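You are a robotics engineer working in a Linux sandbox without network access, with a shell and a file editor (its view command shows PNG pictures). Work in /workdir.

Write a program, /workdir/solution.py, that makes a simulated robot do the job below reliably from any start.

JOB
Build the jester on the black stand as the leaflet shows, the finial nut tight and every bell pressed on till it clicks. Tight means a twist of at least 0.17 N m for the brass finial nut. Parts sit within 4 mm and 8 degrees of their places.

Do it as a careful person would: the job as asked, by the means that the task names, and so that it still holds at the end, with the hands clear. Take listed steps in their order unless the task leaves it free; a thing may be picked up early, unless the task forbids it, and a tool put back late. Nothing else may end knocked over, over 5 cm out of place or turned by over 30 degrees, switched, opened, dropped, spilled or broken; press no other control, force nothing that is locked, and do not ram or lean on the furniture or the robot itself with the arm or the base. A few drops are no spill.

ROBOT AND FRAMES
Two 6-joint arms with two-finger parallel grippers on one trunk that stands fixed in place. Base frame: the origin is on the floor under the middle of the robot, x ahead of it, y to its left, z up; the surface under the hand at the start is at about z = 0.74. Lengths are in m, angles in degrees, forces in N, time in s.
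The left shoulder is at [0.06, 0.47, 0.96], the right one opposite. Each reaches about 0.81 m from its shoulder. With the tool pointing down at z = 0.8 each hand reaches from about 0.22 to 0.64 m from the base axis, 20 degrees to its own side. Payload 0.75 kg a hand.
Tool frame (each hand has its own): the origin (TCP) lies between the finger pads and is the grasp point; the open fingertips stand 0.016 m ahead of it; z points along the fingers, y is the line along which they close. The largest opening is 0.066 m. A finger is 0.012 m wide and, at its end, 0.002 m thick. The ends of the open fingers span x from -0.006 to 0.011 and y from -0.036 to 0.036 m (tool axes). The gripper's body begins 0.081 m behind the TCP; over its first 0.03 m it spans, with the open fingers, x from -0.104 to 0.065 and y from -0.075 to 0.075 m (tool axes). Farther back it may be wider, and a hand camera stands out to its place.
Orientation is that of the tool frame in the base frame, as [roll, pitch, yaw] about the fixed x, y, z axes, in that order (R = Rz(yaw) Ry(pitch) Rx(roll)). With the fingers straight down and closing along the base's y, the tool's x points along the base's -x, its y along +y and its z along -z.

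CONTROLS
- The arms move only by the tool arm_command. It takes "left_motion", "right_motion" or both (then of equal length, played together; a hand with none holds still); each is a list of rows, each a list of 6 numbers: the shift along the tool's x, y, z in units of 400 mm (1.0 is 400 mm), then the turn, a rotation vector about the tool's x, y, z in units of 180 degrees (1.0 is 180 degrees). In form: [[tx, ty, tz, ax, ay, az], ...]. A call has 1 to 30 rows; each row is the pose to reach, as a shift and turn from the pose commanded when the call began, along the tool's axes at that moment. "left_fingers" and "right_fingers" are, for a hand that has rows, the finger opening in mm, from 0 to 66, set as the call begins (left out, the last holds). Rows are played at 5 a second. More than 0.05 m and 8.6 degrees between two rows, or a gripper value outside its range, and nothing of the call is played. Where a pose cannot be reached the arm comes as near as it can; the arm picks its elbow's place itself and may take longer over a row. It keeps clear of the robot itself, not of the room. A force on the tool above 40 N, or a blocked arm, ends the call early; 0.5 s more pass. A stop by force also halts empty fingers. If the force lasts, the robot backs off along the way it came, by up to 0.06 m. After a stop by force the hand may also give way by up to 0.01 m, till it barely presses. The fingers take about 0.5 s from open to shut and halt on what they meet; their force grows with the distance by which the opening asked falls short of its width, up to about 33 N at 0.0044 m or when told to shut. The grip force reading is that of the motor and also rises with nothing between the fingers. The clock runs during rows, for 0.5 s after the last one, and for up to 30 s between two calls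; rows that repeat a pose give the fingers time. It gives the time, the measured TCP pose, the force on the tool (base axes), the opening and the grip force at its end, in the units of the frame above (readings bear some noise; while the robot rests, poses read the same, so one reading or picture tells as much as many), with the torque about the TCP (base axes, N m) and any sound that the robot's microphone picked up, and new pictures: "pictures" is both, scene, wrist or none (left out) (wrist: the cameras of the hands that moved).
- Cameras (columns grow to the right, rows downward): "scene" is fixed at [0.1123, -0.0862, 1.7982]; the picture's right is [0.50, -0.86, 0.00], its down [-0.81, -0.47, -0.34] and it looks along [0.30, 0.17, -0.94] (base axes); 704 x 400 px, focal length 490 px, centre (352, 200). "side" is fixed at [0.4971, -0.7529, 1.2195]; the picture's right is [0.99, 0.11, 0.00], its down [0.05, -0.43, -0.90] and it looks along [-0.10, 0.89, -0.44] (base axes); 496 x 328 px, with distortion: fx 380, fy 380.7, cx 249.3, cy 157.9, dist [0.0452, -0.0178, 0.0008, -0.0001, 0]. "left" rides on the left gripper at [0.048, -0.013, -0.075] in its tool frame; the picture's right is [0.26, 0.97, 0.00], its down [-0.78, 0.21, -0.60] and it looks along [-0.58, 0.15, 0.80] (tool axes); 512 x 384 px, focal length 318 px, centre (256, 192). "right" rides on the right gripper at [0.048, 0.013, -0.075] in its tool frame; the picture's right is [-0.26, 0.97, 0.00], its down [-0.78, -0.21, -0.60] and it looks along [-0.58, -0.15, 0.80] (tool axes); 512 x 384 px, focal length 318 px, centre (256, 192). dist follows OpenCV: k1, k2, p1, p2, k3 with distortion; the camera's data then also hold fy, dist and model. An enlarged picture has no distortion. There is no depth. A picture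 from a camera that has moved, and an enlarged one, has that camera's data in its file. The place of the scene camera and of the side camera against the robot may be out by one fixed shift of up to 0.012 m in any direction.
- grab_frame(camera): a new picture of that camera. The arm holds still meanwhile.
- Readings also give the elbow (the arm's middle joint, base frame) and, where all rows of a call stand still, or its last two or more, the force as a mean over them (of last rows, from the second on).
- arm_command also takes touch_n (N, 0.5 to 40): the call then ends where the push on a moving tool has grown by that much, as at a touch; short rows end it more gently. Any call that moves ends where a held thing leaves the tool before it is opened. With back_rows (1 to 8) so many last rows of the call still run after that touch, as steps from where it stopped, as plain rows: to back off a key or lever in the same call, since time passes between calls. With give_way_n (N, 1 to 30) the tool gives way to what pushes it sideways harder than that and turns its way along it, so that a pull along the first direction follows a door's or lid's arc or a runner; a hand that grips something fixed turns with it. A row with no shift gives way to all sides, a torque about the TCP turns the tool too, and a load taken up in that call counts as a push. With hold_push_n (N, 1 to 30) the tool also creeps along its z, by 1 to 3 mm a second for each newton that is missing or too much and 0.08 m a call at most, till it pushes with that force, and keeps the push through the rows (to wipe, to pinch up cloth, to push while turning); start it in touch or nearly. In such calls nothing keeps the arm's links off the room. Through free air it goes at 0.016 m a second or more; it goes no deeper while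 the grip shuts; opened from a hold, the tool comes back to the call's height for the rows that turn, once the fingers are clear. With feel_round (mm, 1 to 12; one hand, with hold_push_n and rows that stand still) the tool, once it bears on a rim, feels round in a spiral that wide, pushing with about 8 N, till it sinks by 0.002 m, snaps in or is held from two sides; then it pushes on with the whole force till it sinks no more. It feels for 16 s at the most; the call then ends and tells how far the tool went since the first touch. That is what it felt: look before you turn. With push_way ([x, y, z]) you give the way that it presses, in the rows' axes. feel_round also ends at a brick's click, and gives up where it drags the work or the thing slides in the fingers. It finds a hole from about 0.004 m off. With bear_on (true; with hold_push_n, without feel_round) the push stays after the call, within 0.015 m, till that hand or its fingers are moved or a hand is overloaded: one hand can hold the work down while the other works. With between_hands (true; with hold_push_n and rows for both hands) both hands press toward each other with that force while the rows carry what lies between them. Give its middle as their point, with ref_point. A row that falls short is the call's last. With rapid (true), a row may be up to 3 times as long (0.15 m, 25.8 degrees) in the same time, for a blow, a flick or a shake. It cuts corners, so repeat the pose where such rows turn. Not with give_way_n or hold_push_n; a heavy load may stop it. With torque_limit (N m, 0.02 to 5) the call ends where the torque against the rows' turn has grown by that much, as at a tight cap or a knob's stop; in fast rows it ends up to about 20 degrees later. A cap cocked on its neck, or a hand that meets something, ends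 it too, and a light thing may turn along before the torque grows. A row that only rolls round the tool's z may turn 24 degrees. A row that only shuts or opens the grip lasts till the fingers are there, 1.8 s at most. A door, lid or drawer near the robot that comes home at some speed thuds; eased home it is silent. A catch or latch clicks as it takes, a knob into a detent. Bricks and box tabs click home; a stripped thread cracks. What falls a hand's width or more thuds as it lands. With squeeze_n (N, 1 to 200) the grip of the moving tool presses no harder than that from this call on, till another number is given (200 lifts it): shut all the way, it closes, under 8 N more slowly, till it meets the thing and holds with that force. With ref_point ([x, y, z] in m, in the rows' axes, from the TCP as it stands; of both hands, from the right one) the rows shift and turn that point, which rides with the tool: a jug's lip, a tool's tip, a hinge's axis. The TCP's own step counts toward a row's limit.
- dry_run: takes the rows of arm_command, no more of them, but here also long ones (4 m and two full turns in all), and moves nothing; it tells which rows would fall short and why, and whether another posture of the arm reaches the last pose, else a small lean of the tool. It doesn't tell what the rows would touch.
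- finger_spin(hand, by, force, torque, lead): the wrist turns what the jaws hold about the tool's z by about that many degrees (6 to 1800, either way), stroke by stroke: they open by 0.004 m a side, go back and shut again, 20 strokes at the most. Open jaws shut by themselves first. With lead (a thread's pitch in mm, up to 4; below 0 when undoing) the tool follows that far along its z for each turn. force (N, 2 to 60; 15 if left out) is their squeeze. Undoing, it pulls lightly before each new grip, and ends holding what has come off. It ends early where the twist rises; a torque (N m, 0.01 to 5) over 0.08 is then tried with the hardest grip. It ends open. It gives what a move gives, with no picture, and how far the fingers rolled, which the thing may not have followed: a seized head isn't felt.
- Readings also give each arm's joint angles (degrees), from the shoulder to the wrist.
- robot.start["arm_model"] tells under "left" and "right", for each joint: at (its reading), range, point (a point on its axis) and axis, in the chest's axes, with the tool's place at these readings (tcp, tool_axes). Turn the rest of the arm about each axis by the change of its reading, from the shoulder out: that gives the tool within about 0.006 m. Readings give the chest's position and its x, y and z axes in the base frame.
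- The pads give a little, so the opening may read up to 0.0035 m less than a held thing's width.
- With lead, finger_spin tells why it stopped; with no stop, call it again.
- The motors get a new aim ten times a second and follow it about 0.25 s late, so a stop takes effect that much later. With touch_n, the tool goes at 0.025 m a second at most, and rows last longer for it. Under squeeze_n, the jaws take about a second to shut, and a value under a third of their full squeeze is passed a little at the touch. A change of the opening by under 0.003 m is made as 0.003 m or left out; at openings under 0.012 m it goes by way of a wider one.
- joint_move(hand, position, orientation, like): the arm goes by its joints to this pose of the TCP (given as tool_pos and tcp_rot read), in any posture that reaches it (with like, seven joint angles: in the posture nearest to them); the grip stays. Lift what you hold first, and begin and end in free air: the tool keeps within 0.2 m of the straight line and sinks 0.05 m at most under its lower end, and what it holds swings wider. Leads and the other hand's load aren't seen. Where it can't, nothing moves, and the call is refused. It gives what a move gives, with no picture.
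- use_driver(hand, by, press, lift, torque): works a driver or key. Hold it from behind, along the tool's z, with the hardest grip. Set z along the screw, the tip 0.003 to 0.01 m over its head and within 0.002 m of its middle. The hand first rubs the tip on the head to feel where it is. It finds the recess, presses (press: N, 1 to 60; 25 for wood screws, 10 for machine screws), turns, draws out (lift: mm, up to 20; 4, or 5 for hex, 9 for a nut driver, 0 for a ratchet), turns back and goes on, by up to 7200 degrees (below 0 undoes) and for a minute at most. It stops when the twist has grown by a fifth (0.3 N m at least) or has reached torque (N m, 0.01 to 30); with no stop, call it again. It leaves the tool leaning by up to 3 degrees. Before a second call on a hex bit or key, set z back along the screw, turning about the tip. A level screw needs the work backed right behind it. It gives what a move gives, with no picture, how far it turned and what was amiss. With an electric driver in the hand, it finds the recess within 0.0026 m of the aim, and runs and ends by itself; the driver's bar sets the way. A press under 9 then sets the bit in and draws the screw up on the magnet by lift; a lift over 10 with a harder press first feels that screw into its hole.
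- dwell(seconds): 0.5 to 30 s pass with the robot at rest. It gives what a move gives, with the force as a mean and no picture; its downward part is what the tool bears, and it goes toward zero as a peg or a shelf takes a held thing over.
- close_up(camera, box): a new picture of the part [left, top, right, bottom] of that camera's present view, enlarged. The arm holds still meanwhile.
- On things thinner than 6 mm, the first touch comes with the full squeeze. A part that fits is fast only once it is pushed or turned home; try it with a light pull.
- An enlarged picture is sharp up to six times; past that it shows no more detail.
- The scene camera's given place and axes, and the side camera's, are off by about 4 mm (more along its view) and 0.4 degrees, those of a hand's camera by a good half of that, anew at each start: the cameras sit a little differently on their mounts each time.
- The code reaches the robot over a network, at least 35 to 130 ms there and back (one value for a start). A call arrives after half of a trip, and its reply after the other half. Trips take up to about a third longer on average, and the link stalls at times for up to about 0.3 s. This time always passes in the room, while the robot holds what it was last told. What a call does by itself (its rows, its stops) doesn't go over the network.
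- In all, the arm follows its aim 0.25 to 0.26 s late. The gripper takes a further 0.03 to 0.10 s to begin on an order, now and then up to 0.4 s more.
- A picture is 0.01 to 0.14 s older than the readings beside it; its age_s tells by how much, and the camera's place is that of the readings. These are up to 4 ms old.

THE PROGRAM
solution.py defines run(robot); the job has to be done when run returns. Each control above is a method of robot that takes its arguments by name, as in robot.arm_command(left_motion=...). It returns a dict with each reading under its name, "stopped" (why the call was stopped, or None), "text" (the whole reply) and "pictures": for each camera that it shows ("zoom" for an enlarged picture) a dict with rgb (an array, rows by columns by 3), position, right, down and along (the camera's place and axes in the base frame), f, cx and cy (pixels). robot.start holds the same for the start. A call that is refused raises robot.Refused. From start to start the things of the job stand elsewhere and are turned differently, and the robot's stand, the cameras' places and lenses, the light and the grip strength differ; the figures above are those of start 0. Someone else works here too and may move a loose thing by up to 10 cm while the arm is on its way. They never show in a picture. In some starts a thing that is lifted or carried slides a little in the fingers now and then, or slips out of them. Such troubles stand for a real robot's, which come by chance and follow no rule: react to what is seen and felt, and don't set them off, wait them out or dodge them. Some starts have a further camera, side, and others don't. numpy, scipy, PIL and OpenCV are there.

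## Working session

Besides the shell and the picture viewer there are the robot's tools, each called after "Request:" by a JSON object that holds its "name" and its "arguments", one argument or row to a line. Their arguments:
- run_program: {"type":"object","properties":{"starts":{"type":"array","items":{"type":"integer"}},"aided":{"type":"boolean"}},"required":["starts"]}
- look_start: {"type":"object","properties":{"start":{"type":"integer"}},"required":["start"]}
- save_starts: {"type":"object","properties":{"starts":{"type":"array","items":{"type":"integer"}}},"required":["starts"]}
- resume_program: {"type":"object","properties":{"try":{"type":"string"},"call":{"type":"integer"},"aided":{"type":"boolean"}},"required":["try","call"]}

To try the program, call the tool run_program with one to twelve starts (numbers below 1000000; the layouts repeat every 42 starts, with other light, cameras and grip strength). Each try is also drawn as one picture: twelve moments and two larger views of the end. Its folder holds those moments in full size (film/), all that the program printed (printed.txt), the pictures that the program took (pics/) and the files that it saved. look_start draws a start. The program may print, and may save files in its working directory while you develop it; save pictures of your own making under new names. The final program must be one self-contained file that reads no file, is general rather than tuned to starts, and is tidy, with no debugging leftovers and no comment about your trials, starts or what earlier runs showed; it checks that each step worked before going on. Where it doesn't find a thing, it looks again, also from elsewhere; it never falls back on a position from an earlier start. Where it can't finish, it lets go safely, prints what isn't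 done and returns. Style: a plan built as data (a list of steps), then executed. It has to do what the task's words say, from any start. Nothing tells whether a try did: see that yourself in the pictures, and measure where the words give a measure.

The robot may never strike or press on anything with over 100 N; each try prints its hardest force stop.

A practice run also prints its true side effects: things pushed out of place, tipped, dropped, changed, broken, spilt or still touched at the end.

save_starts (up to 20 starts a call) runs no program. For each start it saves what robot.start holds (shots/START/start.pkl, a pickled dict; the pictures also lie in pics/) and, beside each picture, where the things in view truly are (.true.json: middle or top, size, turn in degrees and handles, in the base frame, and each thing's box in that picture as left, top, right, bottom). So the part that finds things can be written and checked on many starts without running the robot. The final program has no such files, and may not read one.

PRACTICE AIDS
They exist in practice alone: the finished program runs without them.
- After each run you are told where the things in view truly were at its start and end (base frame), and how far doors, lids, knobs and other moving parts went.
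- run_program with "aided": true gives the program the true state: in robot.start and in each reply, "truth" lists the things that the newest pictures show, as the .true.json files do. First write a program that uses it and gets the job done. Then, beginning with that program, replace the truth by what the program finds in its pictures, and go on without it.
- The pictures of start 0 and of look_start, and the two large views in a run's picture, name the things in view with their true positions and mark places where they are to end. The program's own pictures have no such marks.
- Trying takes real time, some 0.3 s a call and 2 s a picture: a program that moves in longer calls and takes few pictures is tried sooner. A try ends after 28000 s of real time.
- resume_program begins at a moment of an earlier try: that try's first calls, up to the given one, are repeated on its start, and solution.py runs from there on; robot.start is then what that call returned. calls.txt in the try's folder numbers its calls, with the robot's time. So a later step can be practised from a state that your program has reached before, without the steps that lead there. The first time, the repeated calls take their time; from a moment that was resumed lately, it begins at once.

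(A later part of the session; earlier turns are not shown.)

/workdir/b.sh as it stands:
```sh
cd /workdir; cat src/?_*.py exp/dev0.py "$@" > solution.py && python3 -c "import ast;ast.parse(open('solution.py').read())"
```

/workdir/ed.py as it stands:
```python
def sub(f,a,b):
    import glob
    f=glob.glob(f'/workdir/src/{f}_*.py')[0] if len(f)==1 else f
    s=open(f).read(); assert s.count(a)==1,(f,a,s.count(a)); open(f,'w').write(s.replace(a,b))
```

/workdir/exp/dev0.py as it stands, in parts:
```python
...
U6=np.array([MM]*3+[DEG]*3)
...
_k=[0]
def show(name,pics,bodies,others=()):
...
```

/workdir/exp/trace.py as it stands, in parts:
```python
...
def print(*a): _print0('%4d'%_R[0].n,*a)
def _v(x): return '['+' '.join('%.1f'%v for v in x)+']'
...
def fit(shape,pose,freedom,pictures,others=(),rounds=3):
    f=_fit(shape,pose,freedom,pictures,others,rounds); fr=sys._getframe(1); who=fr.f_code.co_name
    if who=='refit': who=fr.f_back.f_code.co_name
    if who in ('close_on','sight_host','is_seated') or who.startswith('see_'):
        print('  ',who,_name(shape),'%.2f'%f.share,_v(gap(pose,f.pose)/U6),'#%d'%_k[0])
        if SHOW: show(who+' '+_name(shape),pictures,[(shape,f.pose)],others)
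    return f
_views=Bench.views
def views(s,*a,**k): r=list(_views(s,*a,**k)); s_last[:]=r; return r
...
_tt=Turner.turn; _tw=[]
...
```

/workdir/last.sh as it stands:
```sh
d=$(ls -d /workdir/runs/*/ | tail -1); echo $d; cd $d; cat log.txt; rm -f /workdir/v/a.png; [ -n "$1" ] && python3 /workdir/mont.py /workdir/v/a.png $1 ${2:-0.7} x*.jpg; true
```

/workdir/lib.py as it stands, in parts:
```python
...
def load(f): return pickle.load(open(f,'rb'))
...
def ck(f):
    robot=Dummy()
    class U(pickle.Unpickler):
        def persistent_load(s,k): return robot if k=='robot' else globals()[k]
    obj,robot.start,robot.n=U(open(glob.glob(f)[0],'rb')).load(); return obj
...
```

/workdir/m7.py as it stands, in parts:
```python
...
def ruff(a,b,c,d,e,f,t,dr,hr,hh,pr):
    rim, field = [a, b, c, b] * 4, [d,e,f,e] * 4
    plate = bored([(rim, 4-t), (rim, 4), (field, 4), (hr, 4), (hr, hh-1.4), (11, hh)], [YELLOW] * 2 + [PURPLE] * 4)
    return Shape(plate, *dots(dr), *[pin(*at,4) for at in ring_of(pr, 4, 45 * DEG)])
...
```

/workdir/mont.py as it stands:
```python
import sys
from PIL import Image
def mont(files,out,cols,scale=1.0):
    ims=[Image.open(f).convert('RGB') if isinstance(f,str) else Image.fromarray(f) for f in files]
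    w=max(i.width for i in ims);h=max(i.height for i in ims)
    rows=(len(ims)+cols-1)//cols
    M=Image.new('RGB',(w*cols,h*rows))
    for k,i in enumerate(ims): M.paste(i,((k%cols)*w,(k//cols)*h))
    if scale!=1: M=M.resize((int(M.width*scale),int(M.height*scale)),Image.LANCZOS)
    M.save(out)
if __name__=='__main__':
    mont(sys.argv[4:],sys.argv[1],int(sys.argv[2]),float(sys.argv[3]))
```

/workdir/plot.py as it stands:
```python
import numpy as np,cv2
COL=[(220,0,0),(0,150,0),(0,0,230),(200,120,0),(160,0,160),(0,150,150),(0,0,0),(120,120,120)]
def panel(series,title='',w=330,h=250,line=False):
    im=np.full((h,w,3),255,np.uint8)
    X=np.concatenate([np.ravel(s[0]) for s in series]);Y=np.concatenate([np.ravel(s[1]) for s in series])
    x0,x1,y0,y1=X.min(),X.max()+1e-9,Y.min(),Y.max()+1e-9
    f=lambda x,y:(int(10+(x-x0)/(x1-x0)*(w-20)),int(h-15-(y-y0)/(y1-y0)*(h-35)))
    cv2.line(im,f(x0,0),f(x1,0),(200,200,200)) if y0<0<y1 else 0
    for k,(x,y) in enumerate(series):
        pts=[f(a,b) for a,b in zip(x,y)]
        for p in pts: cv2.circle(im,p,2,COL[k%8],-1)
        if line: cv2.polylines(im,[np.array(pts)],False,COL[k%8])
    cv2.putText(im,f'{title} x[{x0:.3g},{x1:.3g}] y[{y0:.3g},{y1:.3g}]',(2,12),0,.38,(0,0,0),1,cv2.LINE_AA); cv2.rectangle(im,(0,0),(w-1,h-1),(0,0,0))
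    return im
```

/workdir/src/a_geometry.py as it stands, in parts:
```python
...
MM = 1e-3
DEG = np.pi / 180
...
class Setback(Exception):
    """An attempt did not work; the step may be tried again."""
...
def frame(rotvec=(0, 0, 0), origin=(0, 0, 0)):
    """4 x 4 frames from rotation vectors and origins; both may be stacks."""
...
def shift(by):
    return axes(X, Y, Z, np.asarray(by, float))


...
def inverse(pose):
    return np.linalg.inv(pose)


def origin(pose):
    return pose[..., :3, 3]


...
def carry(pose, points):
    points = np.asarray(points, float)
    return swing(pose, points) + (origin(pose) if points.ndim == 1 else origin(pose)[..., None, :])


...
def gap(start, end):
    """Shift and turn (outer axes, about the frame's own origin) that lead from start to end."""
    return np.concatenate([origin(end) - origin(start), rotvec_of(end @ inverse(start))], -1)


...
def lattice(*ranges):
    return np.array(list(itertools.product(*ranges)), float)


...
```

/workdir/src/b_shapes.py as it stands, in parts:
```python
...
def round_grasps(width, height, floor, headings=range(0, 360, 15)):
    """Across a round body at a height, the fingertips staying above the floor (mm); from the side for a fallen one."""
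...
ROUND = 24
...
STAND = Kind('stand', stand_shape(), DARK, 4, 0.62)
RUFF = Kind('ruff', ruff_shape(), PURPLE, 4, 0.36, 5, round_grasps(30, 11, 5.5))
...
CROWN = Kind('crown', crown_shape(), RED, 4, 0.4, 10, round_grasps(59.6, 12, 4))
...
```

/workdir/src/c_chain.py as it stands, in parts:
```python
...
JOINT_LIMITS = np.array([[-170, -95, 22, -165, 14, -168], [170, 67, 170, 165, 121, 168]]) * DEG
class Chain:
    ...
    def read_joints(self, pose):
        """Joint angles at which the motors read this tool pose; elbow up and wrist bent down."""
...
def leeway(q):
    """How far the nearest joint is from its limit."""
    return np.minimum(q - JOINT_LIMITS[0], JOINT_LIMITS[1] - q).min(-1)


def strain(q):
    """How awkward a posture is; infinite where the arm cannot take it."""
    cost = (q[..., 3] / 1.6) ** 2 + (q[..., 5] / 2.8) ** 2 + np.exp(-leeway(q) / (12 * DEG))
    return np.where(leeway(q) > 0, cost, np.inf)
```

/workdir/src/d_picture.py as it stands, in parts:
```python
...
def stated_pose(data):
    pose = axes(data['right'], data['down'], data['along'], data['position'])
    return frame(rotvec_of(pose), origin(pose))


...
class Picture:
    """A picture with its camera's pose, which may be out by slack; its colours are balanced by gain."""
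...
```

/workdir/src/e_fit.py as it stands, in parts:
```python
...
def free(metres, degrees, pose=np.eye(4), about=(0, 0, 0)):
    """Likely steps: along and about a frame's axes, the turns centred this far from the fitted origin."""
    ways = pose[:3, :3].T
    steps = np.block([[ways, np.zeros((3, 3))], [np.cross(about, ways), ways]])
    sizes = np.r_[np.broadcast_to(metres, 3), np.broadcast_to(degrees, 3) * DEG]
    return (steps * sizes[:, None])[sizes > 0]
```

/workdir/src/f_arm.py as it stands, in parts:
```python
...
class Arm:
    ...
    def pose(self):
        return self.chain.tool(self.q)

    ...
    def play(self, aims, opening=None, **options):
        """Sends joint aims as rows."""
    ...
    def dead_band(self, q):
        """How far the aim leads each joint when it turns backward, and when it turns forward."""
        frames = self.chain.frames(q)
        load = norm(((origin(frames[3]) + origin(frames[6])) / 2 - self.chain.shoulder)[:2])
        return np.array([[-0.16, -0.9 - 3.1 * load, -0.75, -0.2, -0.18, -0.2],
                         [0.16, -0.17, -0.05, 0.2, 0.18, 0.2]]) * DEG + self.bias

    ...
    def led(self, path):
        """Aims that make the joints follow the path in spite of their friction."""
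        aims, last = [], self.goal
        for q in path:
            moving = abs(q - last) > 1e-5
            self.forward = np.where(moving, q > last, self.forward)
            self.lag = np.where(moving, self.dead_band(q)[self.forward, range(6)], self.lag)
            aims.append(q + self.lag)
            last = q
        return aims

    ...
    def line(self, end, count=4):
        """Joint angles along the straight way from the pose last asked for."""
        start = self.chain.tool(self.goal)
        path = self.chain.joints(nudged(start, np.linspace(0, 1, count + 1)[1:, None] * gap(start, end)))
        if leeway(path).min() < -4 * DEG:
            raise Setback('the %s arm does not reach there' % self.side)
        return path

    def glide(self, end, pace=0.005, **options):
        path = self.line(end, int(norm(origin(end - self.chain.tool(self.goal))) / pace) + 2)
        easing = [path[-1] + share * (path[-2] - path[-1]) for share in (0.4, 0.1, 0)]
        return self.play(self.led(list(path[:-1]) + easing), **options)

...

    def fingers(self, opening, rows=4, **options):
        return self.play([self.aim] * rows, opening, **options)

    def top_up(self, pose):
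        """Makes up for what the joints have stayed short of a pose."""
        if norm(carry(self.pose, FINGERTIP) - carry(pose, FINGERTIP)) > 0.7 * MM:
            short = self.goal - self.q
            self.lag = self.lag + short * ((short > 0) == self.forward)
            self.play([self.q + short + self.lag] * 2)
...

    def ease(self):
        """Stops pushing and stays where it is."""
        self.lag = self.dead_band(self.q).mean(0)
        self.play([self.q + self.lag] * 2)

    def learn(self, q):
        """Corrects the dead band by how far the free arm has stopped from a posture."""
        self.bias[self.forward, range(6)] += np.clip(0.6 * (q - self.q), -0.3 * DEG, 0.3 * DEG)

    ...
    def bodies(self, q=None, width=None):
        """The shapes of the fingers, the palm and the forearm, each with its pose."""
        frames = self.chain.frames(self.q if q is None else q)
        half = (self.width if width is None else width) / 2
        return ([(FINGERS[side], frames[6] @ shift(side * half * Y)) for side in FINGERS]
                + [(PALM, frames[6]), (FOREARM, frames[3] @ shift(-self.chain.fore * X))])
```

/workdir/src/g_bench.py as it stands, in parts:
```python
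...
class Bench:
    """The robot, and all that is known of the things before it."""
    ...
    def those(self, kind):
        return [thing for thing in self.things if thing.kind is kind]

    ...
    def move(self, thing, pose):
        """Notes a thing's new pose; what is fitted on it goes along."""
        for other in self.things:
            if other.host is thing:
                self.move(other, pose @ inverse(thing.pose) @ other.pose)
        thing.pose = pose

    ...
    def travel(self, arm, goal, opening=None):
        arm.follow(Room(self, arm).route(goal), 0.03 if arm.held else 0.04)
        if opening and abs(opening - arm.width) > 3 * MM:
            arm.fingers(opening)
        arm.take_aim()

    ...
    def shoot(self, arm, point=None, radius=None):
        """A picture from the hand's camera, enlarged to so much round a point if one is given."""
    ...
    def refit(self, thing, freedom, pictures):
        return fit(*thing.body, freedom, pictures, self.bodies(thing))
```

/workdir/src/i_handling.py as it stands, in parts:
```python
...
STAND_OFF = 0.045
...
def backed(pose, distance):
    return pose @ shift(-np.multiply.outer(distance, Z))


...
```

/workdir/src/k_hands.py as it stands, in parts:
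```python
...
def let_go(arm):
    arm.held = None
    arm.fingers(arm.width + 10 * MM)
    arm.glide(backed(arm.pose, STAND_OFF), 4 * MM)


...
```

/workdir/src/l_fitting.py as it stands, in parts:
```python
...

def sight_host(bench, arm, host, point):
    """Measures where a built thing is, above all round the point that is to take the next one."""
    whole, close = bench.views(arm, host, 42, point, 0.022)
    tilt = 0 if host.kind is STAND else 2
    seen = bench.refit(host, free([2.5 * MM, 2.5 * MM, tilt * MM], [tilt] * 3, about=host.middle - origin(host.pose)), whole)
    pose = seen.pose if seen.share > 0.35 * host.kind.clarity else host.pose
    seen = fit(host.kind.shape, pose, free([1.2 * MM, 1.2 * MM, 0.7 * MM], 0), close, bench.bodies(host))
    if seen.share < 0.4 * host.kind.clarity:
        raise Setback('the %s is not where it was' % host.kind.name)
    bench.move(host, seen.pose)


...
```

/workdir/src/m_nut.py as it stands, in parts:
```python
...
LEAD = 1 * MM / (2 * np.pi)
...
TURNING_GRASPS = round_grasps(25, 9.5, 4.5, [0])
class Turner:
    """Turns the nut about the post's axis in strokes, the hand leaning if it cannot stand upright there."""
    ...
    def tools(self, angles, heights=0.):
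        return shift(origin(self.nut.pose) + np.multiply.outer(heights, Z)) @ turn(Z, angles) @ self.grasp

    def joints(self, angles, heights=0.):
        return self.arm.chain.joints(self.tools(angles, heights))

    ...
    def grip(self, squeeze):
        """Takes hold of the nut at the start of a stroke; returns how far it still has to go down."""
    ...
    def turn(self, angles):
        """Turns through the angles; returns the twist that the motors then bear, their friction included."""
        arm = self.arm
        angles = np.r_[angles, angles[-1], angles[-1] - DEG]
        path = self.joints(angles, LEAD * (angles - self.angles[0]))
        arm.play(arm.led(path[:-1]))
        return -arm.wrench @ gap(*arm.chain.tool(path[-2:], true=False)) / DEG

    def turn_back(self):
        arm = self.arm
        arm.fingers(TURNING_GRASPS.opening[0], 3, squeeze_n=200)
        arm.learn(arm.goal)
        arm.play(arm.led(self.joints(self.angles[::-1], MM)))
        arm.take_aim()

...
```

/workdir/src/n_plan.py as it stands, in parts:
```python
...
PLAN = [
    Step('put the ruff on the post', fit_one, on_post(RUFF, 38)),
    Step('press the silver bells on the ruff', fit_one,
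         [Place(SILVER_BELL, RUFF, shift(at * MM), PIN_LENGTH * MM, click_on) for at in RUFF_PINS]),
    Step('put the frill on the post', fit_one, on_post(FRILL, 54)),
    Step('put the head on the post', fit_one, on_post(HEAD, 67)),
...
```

```bash
cd /workdir; cat >> lib.py <<'EOF'
def pic_file(run,call):
    L=[l.split() for l in open(f'/workdir/runs/{run}/calls.txt')]; ks=[int(l[0]) for l in L if l[3] in('grab_frame','close_up')]
    fs=sorted(glob.glob(f'/workdir/runs/{run}/pics/*.png'),key=lambda f:int(os.path.basename(f).split('_')[0]))
    return fs[ks.index(call)-len(ks)]
def pic_at(B,a,run,call):
    f=pic_file(run,call); d=json.load(open(f[:-4]+'.json')); d['rgb']=np.array(Image.open(f).convert('RGB'))
    a.q=a.chain.read_joints(stated_pose(d)@inverse(a.chain.mount)); p=Picture(d,a.pose@a.chain.lens,a.gain); p.hands=a.bodies()[:2]; return p
EOF
python3 - <<'EOF'
from lib import *
B=ck('/workdir/runs/025_start7/ck_1006.pkl'); a=B.arms[1]
for k in (1020,1024,1029,1037,1040,1050,1056,1080): pic_at(B,a,'025_start7',k); print(k,a.q/DEG)
ims=[cv2.resize(cv2.imread(pic_file('025_start7',k))[:140,130:330],None,fx=2.3,fy=2.3,interpolation=cv2.INTER_CUBIC) for k in (1037,1040,1080)]
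cv2.imwrite('v/a.png',np.hstack(ims))
EOF
```

```text
1020 [54.99 43.88 46.68 -3.04 58.65 47.61]
1024 [  43.35   48.24   44.07   31.37   64.16 -103.17]
1029 [ 27.77  40.76  80.7   52.44  45.06 -28.82]
1037 [ 30.7   44.24  74.84  50.12  44.65 -24.22]
1040 [ 57.76  49.81  36.23 -19.62  59.78  88.86]
1050 [ 57.97  50.65  36.38 -19.18  60.34  89.11]
1056 [ 56.78  55.68  25.01 -14.12  68.3   84.99]
1080 [ 57.34  56.34  24.04 -16.59  68.48  86.75]
```

View /workdir/v/a.png

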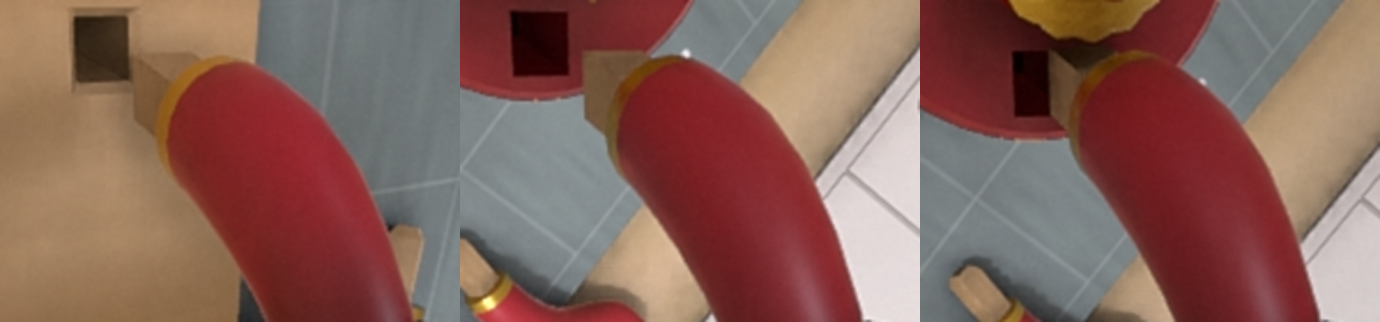

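```bash
cd /workdir; python3 - <<'EOF'
from ed import sub
sub('c',"""    cost = (q[..., 3] / 1.6) ** 2 + (q[..., 5] / 2.8) ** 2 + np.exp(-leeway(q) / (12 * DEG))
""","""    cost = (42 * DEG / q[..., 2]) ** 5 + (q[..., 3] / 1.6) ** 2 + (q[..., 5] / 2.8) ** 2 + np.exp(-leeway(q) / (12 * DEG))
""")
sub('f','''        """Aims that make the joints follow the path in spite of their friction."""
        aims, last = [], self.goal
        for q in path:
            moving = abs(q - last) > 1e-5
            self.forward = np.where(moving, q > last, self.forward)
            self.lag = np.where(moving, self.dead_band(q)[self.forward, range(6)], self.lag)
''','''        """Aims that make the joints follow the path in spite of their friction, and not creep where they rest."""
        aims, last, rested = [], self.goal, 0
        for q in path:
            rested, band = np.where(abs(q - last) > 1e-5, 0, rested + 1), self.dead_band(q)
            self.forward = np.where(rested, self.forward, q > last)
            self.lag = np.select([rested == 0, rested > 3], [band[self.forward, range(6)], band.mean(0)], self.lag)
''')
sub('f','''        """Joint angles along the straight way from the pose last asked for."""''','''        """Joint angles along the straight way from the pose last asked for, as far as the joints allow."""''')
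sub('f','''        if leeway(path).min() < -4 * DEG:
            raise Setback('the %s arm does not reach there' % self.side)
        return path
''','''        return np.clip(path, JOINT_LIMITS[0] - 4 * DEG, JOINT_LIMITS[1] + 4 * DEG)
''')
sub('f','''    def fingers(self, opening, rows=4, **options):
        return self.play([self.aim] * rows, opening, **options)
''','''    def fingers(self, opening, rows=4, **options):
        """Stays where it is, pushing on nothing, and sets the fingers."""
        self.lag = self.dead_band(self.q).mean(0)
        self.play([self.q + self.lag] * rows, opening, **options)

    def ease(self):
        self.fingers(None, 2)
''')
sub('f','''    def ease(self):
        """Stops pushing and stays where it is."""
        self.lag = self.dead_band(self.q).mean(0)
        self.play([self.q + self.lag] * 2)

''','')
sub('m',"path = self.joints(angles, LEAD * (angles - self.angles[0]))","path = self.joints(angles)")
sub('m',"""        arm.fingers(TURNING_GRASPS.opening[0], 3, squeeze_n=200)
        arm.learn(arm.goal)
""","""        arm.play([arm.aim] * 3, TURNING_GRASPS.opening[0], squeeze_n=200)
        arm.learn(arm.goal)
""")
s=open('src/l_fitting.py').read()
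s=s[:s.index('def sight_host')]+'''def follow_host(bench, host, pictures):
    """Notes where whole pictures show a built thing; tells whether they do."""
    tilt = 0 if host.kind is STAND else 2
    freedom = free([2.5 * MM, 2.5 * MM, tilt * MM], [tilt, tilt, 2 * tilt], about=host.middle - origin(host.pose))
    seen = bench.refit(host, freedom, pictures)
    if seen.share > 0.45 * host.kind.clarity:
        bench.move(host, seen.pose)
    return seen.share > 0.45 * host.kind.clarity


def follow_stand(bench, pictures):
    """Finds the stand with all that is on it in whole pictures, going out from where it was."""
    stand = bench.those(STAND)[0]
    before, steps = stand.pose, np.arange(-8, 9) * 13 * MM
    base = next((ruff for ruff in bench.those(RUFF) if ruff.host), stand)
    for step in sorted(lattice(steps, steps, [0]), key=norm):
        bench.move(stand, shift(step) @ before)
        for _ in range(2):
            seen = bench.refit(base, free([4 * MM, 4 * MM, 0], [0, 0, 6 * (base is not stand)]), pictures)
            bench.move(stand, seen.pose @ inverse(base.pose) @ stand.pose)
        if seen.share > 0.5 * base.kind.clarity:
            return
    bench.move(stand, before)


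def sight_host(bench, arm, host, mouth):
    """Measures where a built thing is, above all round its point that is to take the next one."""
    kind = host.kind
    for _ in range(2):
        point = carry(host.pose, mouth)
        whole, close = bench.views(arm, host, 42, point, 0.03 if kind is STAND else 0.022)
        if not follow_host(bench, host, whole):
            follow_stand(bench, whole)
        elif norm(carry(host.pose, mouth) - point) < 8 * MM:
            break
    freedom = free([1.2 * MM, 1.2 * MM, 0.7 * MM], [0, 0, 6 * (kind is STAND)])
    starts = host.pose @ turn(Z, np.arange(-45, 45, 15) * DEG) if kind is STAND else [host.pose]
    seen = max((fit(kind.shape, pose, freedom, close, bench.bodies(host)) for pose in starts), key=lambda f: f.length)
    if seen.share < 0.4 * kind.clarity:
        raise Setback('the %s is not where it was' % kind.name)
    bench.move(host, seen.pose)


def check_host(bench, arm, host, mouth):
    """A last look from over the seat, past the held thing."""
    picture = bench.shoot(arm) if host.kind is STAND else bench.shoot(arm, carry(host.pose, mouth), 0.022)
    picture.slack = 0.05 * MM
    seen = bench.refit(host, free([MM, MM, 0.5 * MM], 0), [picture])
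    if seen.share > 0.5 * host.kind.clarity and host.kind is not STAND:
        bench.move(host, seen.pose)
    elif seen.share < 0.25 * host.kind.clarity and seen.length > 0.05 * seen.share:
        raise Setback('the %s has moved' % host.kind.name)


def is_seated(bench, arm, thing, host, seat):
    """Looks whether a thing is on its seat; notes its pose if it is near."""
    thing.pose = host.pose @ seat
    whole, close = bench.views(arm, thing, 45)
    follow_host(bench, host, whole)
    thing.pose = seat = host.pose @ seat
    seen = bench.refit(thing, free([1.5 * MM, 1.5 * MM, 3 * MM], 3, about=thing.middle - origin(seat)), close)
    off = gap(seat, seen.pose) * np.r_[[1] * 5, thing.kind.symmetry != ROUND]
    thing.pose = seen.pose
    return seen.share > 0.45 * thing.kind.clarity and norm(off[:3]) < 3.5 * MM and norm(off[3:]) < 10 * DEG
'''
open('src/l_fitting.py','w').write(s)
EOF
cat > exp/e19.py <<'EOF'
def tr(B,a):
    r=B.robot.grab_frame(camera=a.side)
    return [(t['yaw']) for t in r['truth'] if 'nut' in t['name'] or 'stand' in t['name']]
def nut_test(B,place,stand):
    global TURNING_GRASPS
    a=B.arms[0]; sight_host(B,a,B.those(CROWN)[0],.022*Z)
    for k,(floor,lean) in enumerate(((4.5,0),(2,0),(4.5,.5),(2,.5))):
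        g=round_grasps(25,9.5,floor,[0]); TURNING_GRASPS=g[abs(g.frame[:,0,2]-lean)<.01]
        T=Turner(B,a); tool=T.tools(T.angles[0]); B.travel(a,a.chain.joints(backed(tool,STAND_OFF)),.035); a.glide(backed(tool,3*MM))
        T.grip(200); print(floor,lean,'w',a.width,a.reply['left_gripper_force'],tr(B,a),_v(gap(T.tools(T.angles[0]),a.pose)/U6))
        print(' '.join('%.0f'%(100*T.turn([T.angles[0]-j*1.5*DEG])) for j in range(1,22)),tr(B,a),_v(gap(T.tools(T.angles[0]),a.pose)/U6))
        if lean==0: print('fast %.2f'%_tt(T,T.angles[5:10]),tr(B,a))
        let_go(a)
    raise Halt
PLAN[6].action=nut_test
EOF
python3 - <<'EOF'
from ed import sub
sub('exp/trace.py',"'is_seated')","'is_seated','follow_host','check_host')")
sub('exp/trace.py',"    if who=='refit': who=fr.f_back.f_code.co_name","""    if who=='refit': who=fr.f_back.f_code.co_name
    if who=='<genexpr>' and fr.f_back.f_code.co_name=='sight_host': _sh.append((f,pose,pictures,others))""")
sub('exp/trace.py',"_views=Bench.views","""_sh=[]; _sight=sight_host
def sight_host(B,a,h,m):
    _sh.clear(); p0=h.pose
    try: _sight(B,a,h,m)
    finally:
        if _sh: f,p,pics,o=max(_sh,key=lambda x:x[0].length); print('   sight',h.kind.name,'%.2f'%f.share,_v(gap(p0,f.pose)/U6),'#%d'%_k[0]); show('sight',pics,[(h.kind.shape,f.pose)],o)
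_views=Bench.views""")
EOF
sh b.sh exp/trace.py exp/e19.py
```

```text
(no output)
```

Request:
{"name": "resume_program", "arguments": {
  "try": "025_start7",
  "call": 1006,
  "aided": true
}}

```text
start 7: the program ran to its end; ended at 2310 s after 229 calls; force stops 0; side effects: none; picture: runs/026_start7/film.png
truly, at the start (base frame, m): black jester stand middle [0.456, 0.098, 0.827], turned -46.0 degrees; purple ruff middle [0.506, 0.313, 0.757], turned -46.0 degrees; yellow frill middle [0.426, 0.488, 0.755], turned -81.0 degrees; masked jester head middle [0.359, 0.325, 0.777], turned -46.0 degrees; harlequin crown middle [0.368, 0.234, 0.76], turned -71.0 degrees; red horn middle [0.522, -0.068, 0.796], turned -1.0 degrees; green horn middle [0.576, -0.039, 0.756], turned -52.0 degrees; red horn middle [0.592, 0.028, 0.753], turned 68.0 degrees; green horn middle [0.573, -0.163, 0.756], turned -48.0 degrees; brass finial nut middle [0.332, 0.491, 0.762], turned 100.0 degrees; silver bell middle [0.496, -0.357, 0.749], turned 91.0 degrees; gold bell middle [0.416, -0.217, 0.759], turned -69.0 degrees; silver bell middle [0.308, -0.072, 0.76], turned 3.0 degrees; gold bell middle [0.337, -0.023, 0.759], turned -89.0 degrees; silver bell middle [0.298, -0.153, 0.76], turned 83.0 degrees; gold bell middle [0.313, 0.063, 0.759], turned 103.0 degrees
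truly, at the end (base frame, m): black jester stand middle [0.464, 0.103, 0.827], turned -127.0 degrees; purple ruff middle [0.464, 0.103, 0.795], turned 144.0 degrees; yellow frill middle [0.464, 0.103, 0.809], turned 52.0 degrees; masked jester head middle [0.464, 0.103, 0.844], turned -128.0 degrees; harlequin crown middle [0.464, 0.103, 0.883], turned 141.0 degrees; green horn middle [0.576, -0.039, 0.756], turned -52.0 degrees; red horn middle [0.592, 0.029, 0.752], turned 67.0 degrees; green horn middle [0.573, -0.163, 0.756], turned -48.0 degrees; brass finial nut middle [0.464, 0.103, 0.907], turned -37.0 degrees; silver bell middle [0.455, 0.159, 0.802], turned 69.0 degrees; gold bell middle [0.416, -0.217, 0.759], turned -69.0 degrees; silver bell middle [0.52, 0.112, 0.802], turned -49.0 degrees; gold bell middle [0.337, -0.023, 0.759], turned -89.0 degrees; silver bell middle [0.473, 0.047, 0.802], turned -9.0 degrees; gold bell middle [0.313, 0.063, 0.759], turned 103.0 degrees; gold bell middle [0.314, -0.272, 0.759], turned 73.0 degrees
```

```bash
cd /workdir; sh last.sh | cut -c1-220
```

```text
/workdir/runs/026_start7/
   0 RESUME /workdir/runs/025_start7/ck_1006.pkl 0.0
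1006 Done: put the ruff on the post
1006 Done: press the silver bells on the ruff
1006 Done: put the frill on the post
1006 Done: put the head on the post
1006 Done: put the crown on the post
1006 Done: set the nut on the thread
1015    follow_host crown 0.30 [0.4 -0.4 -0.4 0.1 0.2 -4.2] #0
1015    sight crown 0.47 [0.2 -0.5 -0.3 0.1 0.2 -4.2] #1
1023 4.5 0 w 0.0238 32.2 [-49.0, 47.0] [-0.7 -0.8 -0.4 0.3 -0.2 0.1]
1045 7 14 14 23 20 26 26 29 35 32 27 33 29 20 18 21 22 24 25 31 12 [-52.0, 41.0] [-0.2 -0.2 -0.4 -0.3 0.5 -30.9]
1047 fast 0.13 [-61.0, 32.0]
1054 Setback: the crown is not where it was
1054   free_hands
1069    follow_host crown 0.04 [-0.4 -5.9 -0.6 -1.6 1.4 -1.4] #2
1077    follow_host crown 0.04 [1.5 -6.1 0.8 -1.7 0.7 -0.2] #3
1077    sight crown 0.00 [-5.6 72.4 -0.0 0.0 0.0 6.0] #4
1077 Setback: the crown is not where it was
1077   free_hands
1089    follow_host crown 0.03 [1.7 -4.1 0.4 -2.5 0.9 0.3] #5
1097    follow_host crown 0.41 [-0.9 1.2 0.2 -0.1 0.0 1.9] #6
1097    sight crown 0.66 [16.8 -72.2 0.2 -0.1 -0.0 -18.5] #7
1105 4.5 0 w 0.0238 32.5 [-61.0, 32.0] [0.0 -0.2 -1.6 0.3 0.1 0.0]
1127 20 22 17 19 23 24 24 22 27 16 8 25 21 4 8 8 21 14 19 14 4 [-77.0, 16.0] [-2.4 1.6 -1.2 -0.3 0.8 -31.3]
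1129 fast 0.04 [-112.0, -20.0]
1141 2 0 w 0.0238 31.9 [-112.0, -20.0] [-0.5 -0.1 -0.1 0.2 0.2 -0.4]
1163 19 19 17 19 17 22 24 21 23 24 20 27 25 26 23 22 23 21 19 23 25 [-113.0, -21.0] [-1.8 -0.4 -0.1 -0.3 0.4 -30.4]
1165 fast 0.18 [-126.0, -35.0]
1178 4.5 0.5 w 0.0238 31.4 [-126.0, -35.0] [-0.4 0.2 -1.7 0.1 0.4 -0.2]
1200 43 42 44 43 44 43 42 41 42 10 38 39 39 37 41 36 35 19 34 34 43 [-126.0, -36.0] [-1.7 1.8 -1.7 -0.7 0.4 -30.8]
1211 2 0.5 w 0.0241 31.9 [-126.0, -36.0] [-0.4 -0.2 0.7 -0.1 0.0 -0.1]
1233 43 42 46 40 41 41 37 37 38 39 39 37 36 33 32 28 32 37 43 33 38 [-127.0, -37.0] [-1.5 1.0 0.3 -0.7 0.2 -30.8]
1235 END real 1068
```

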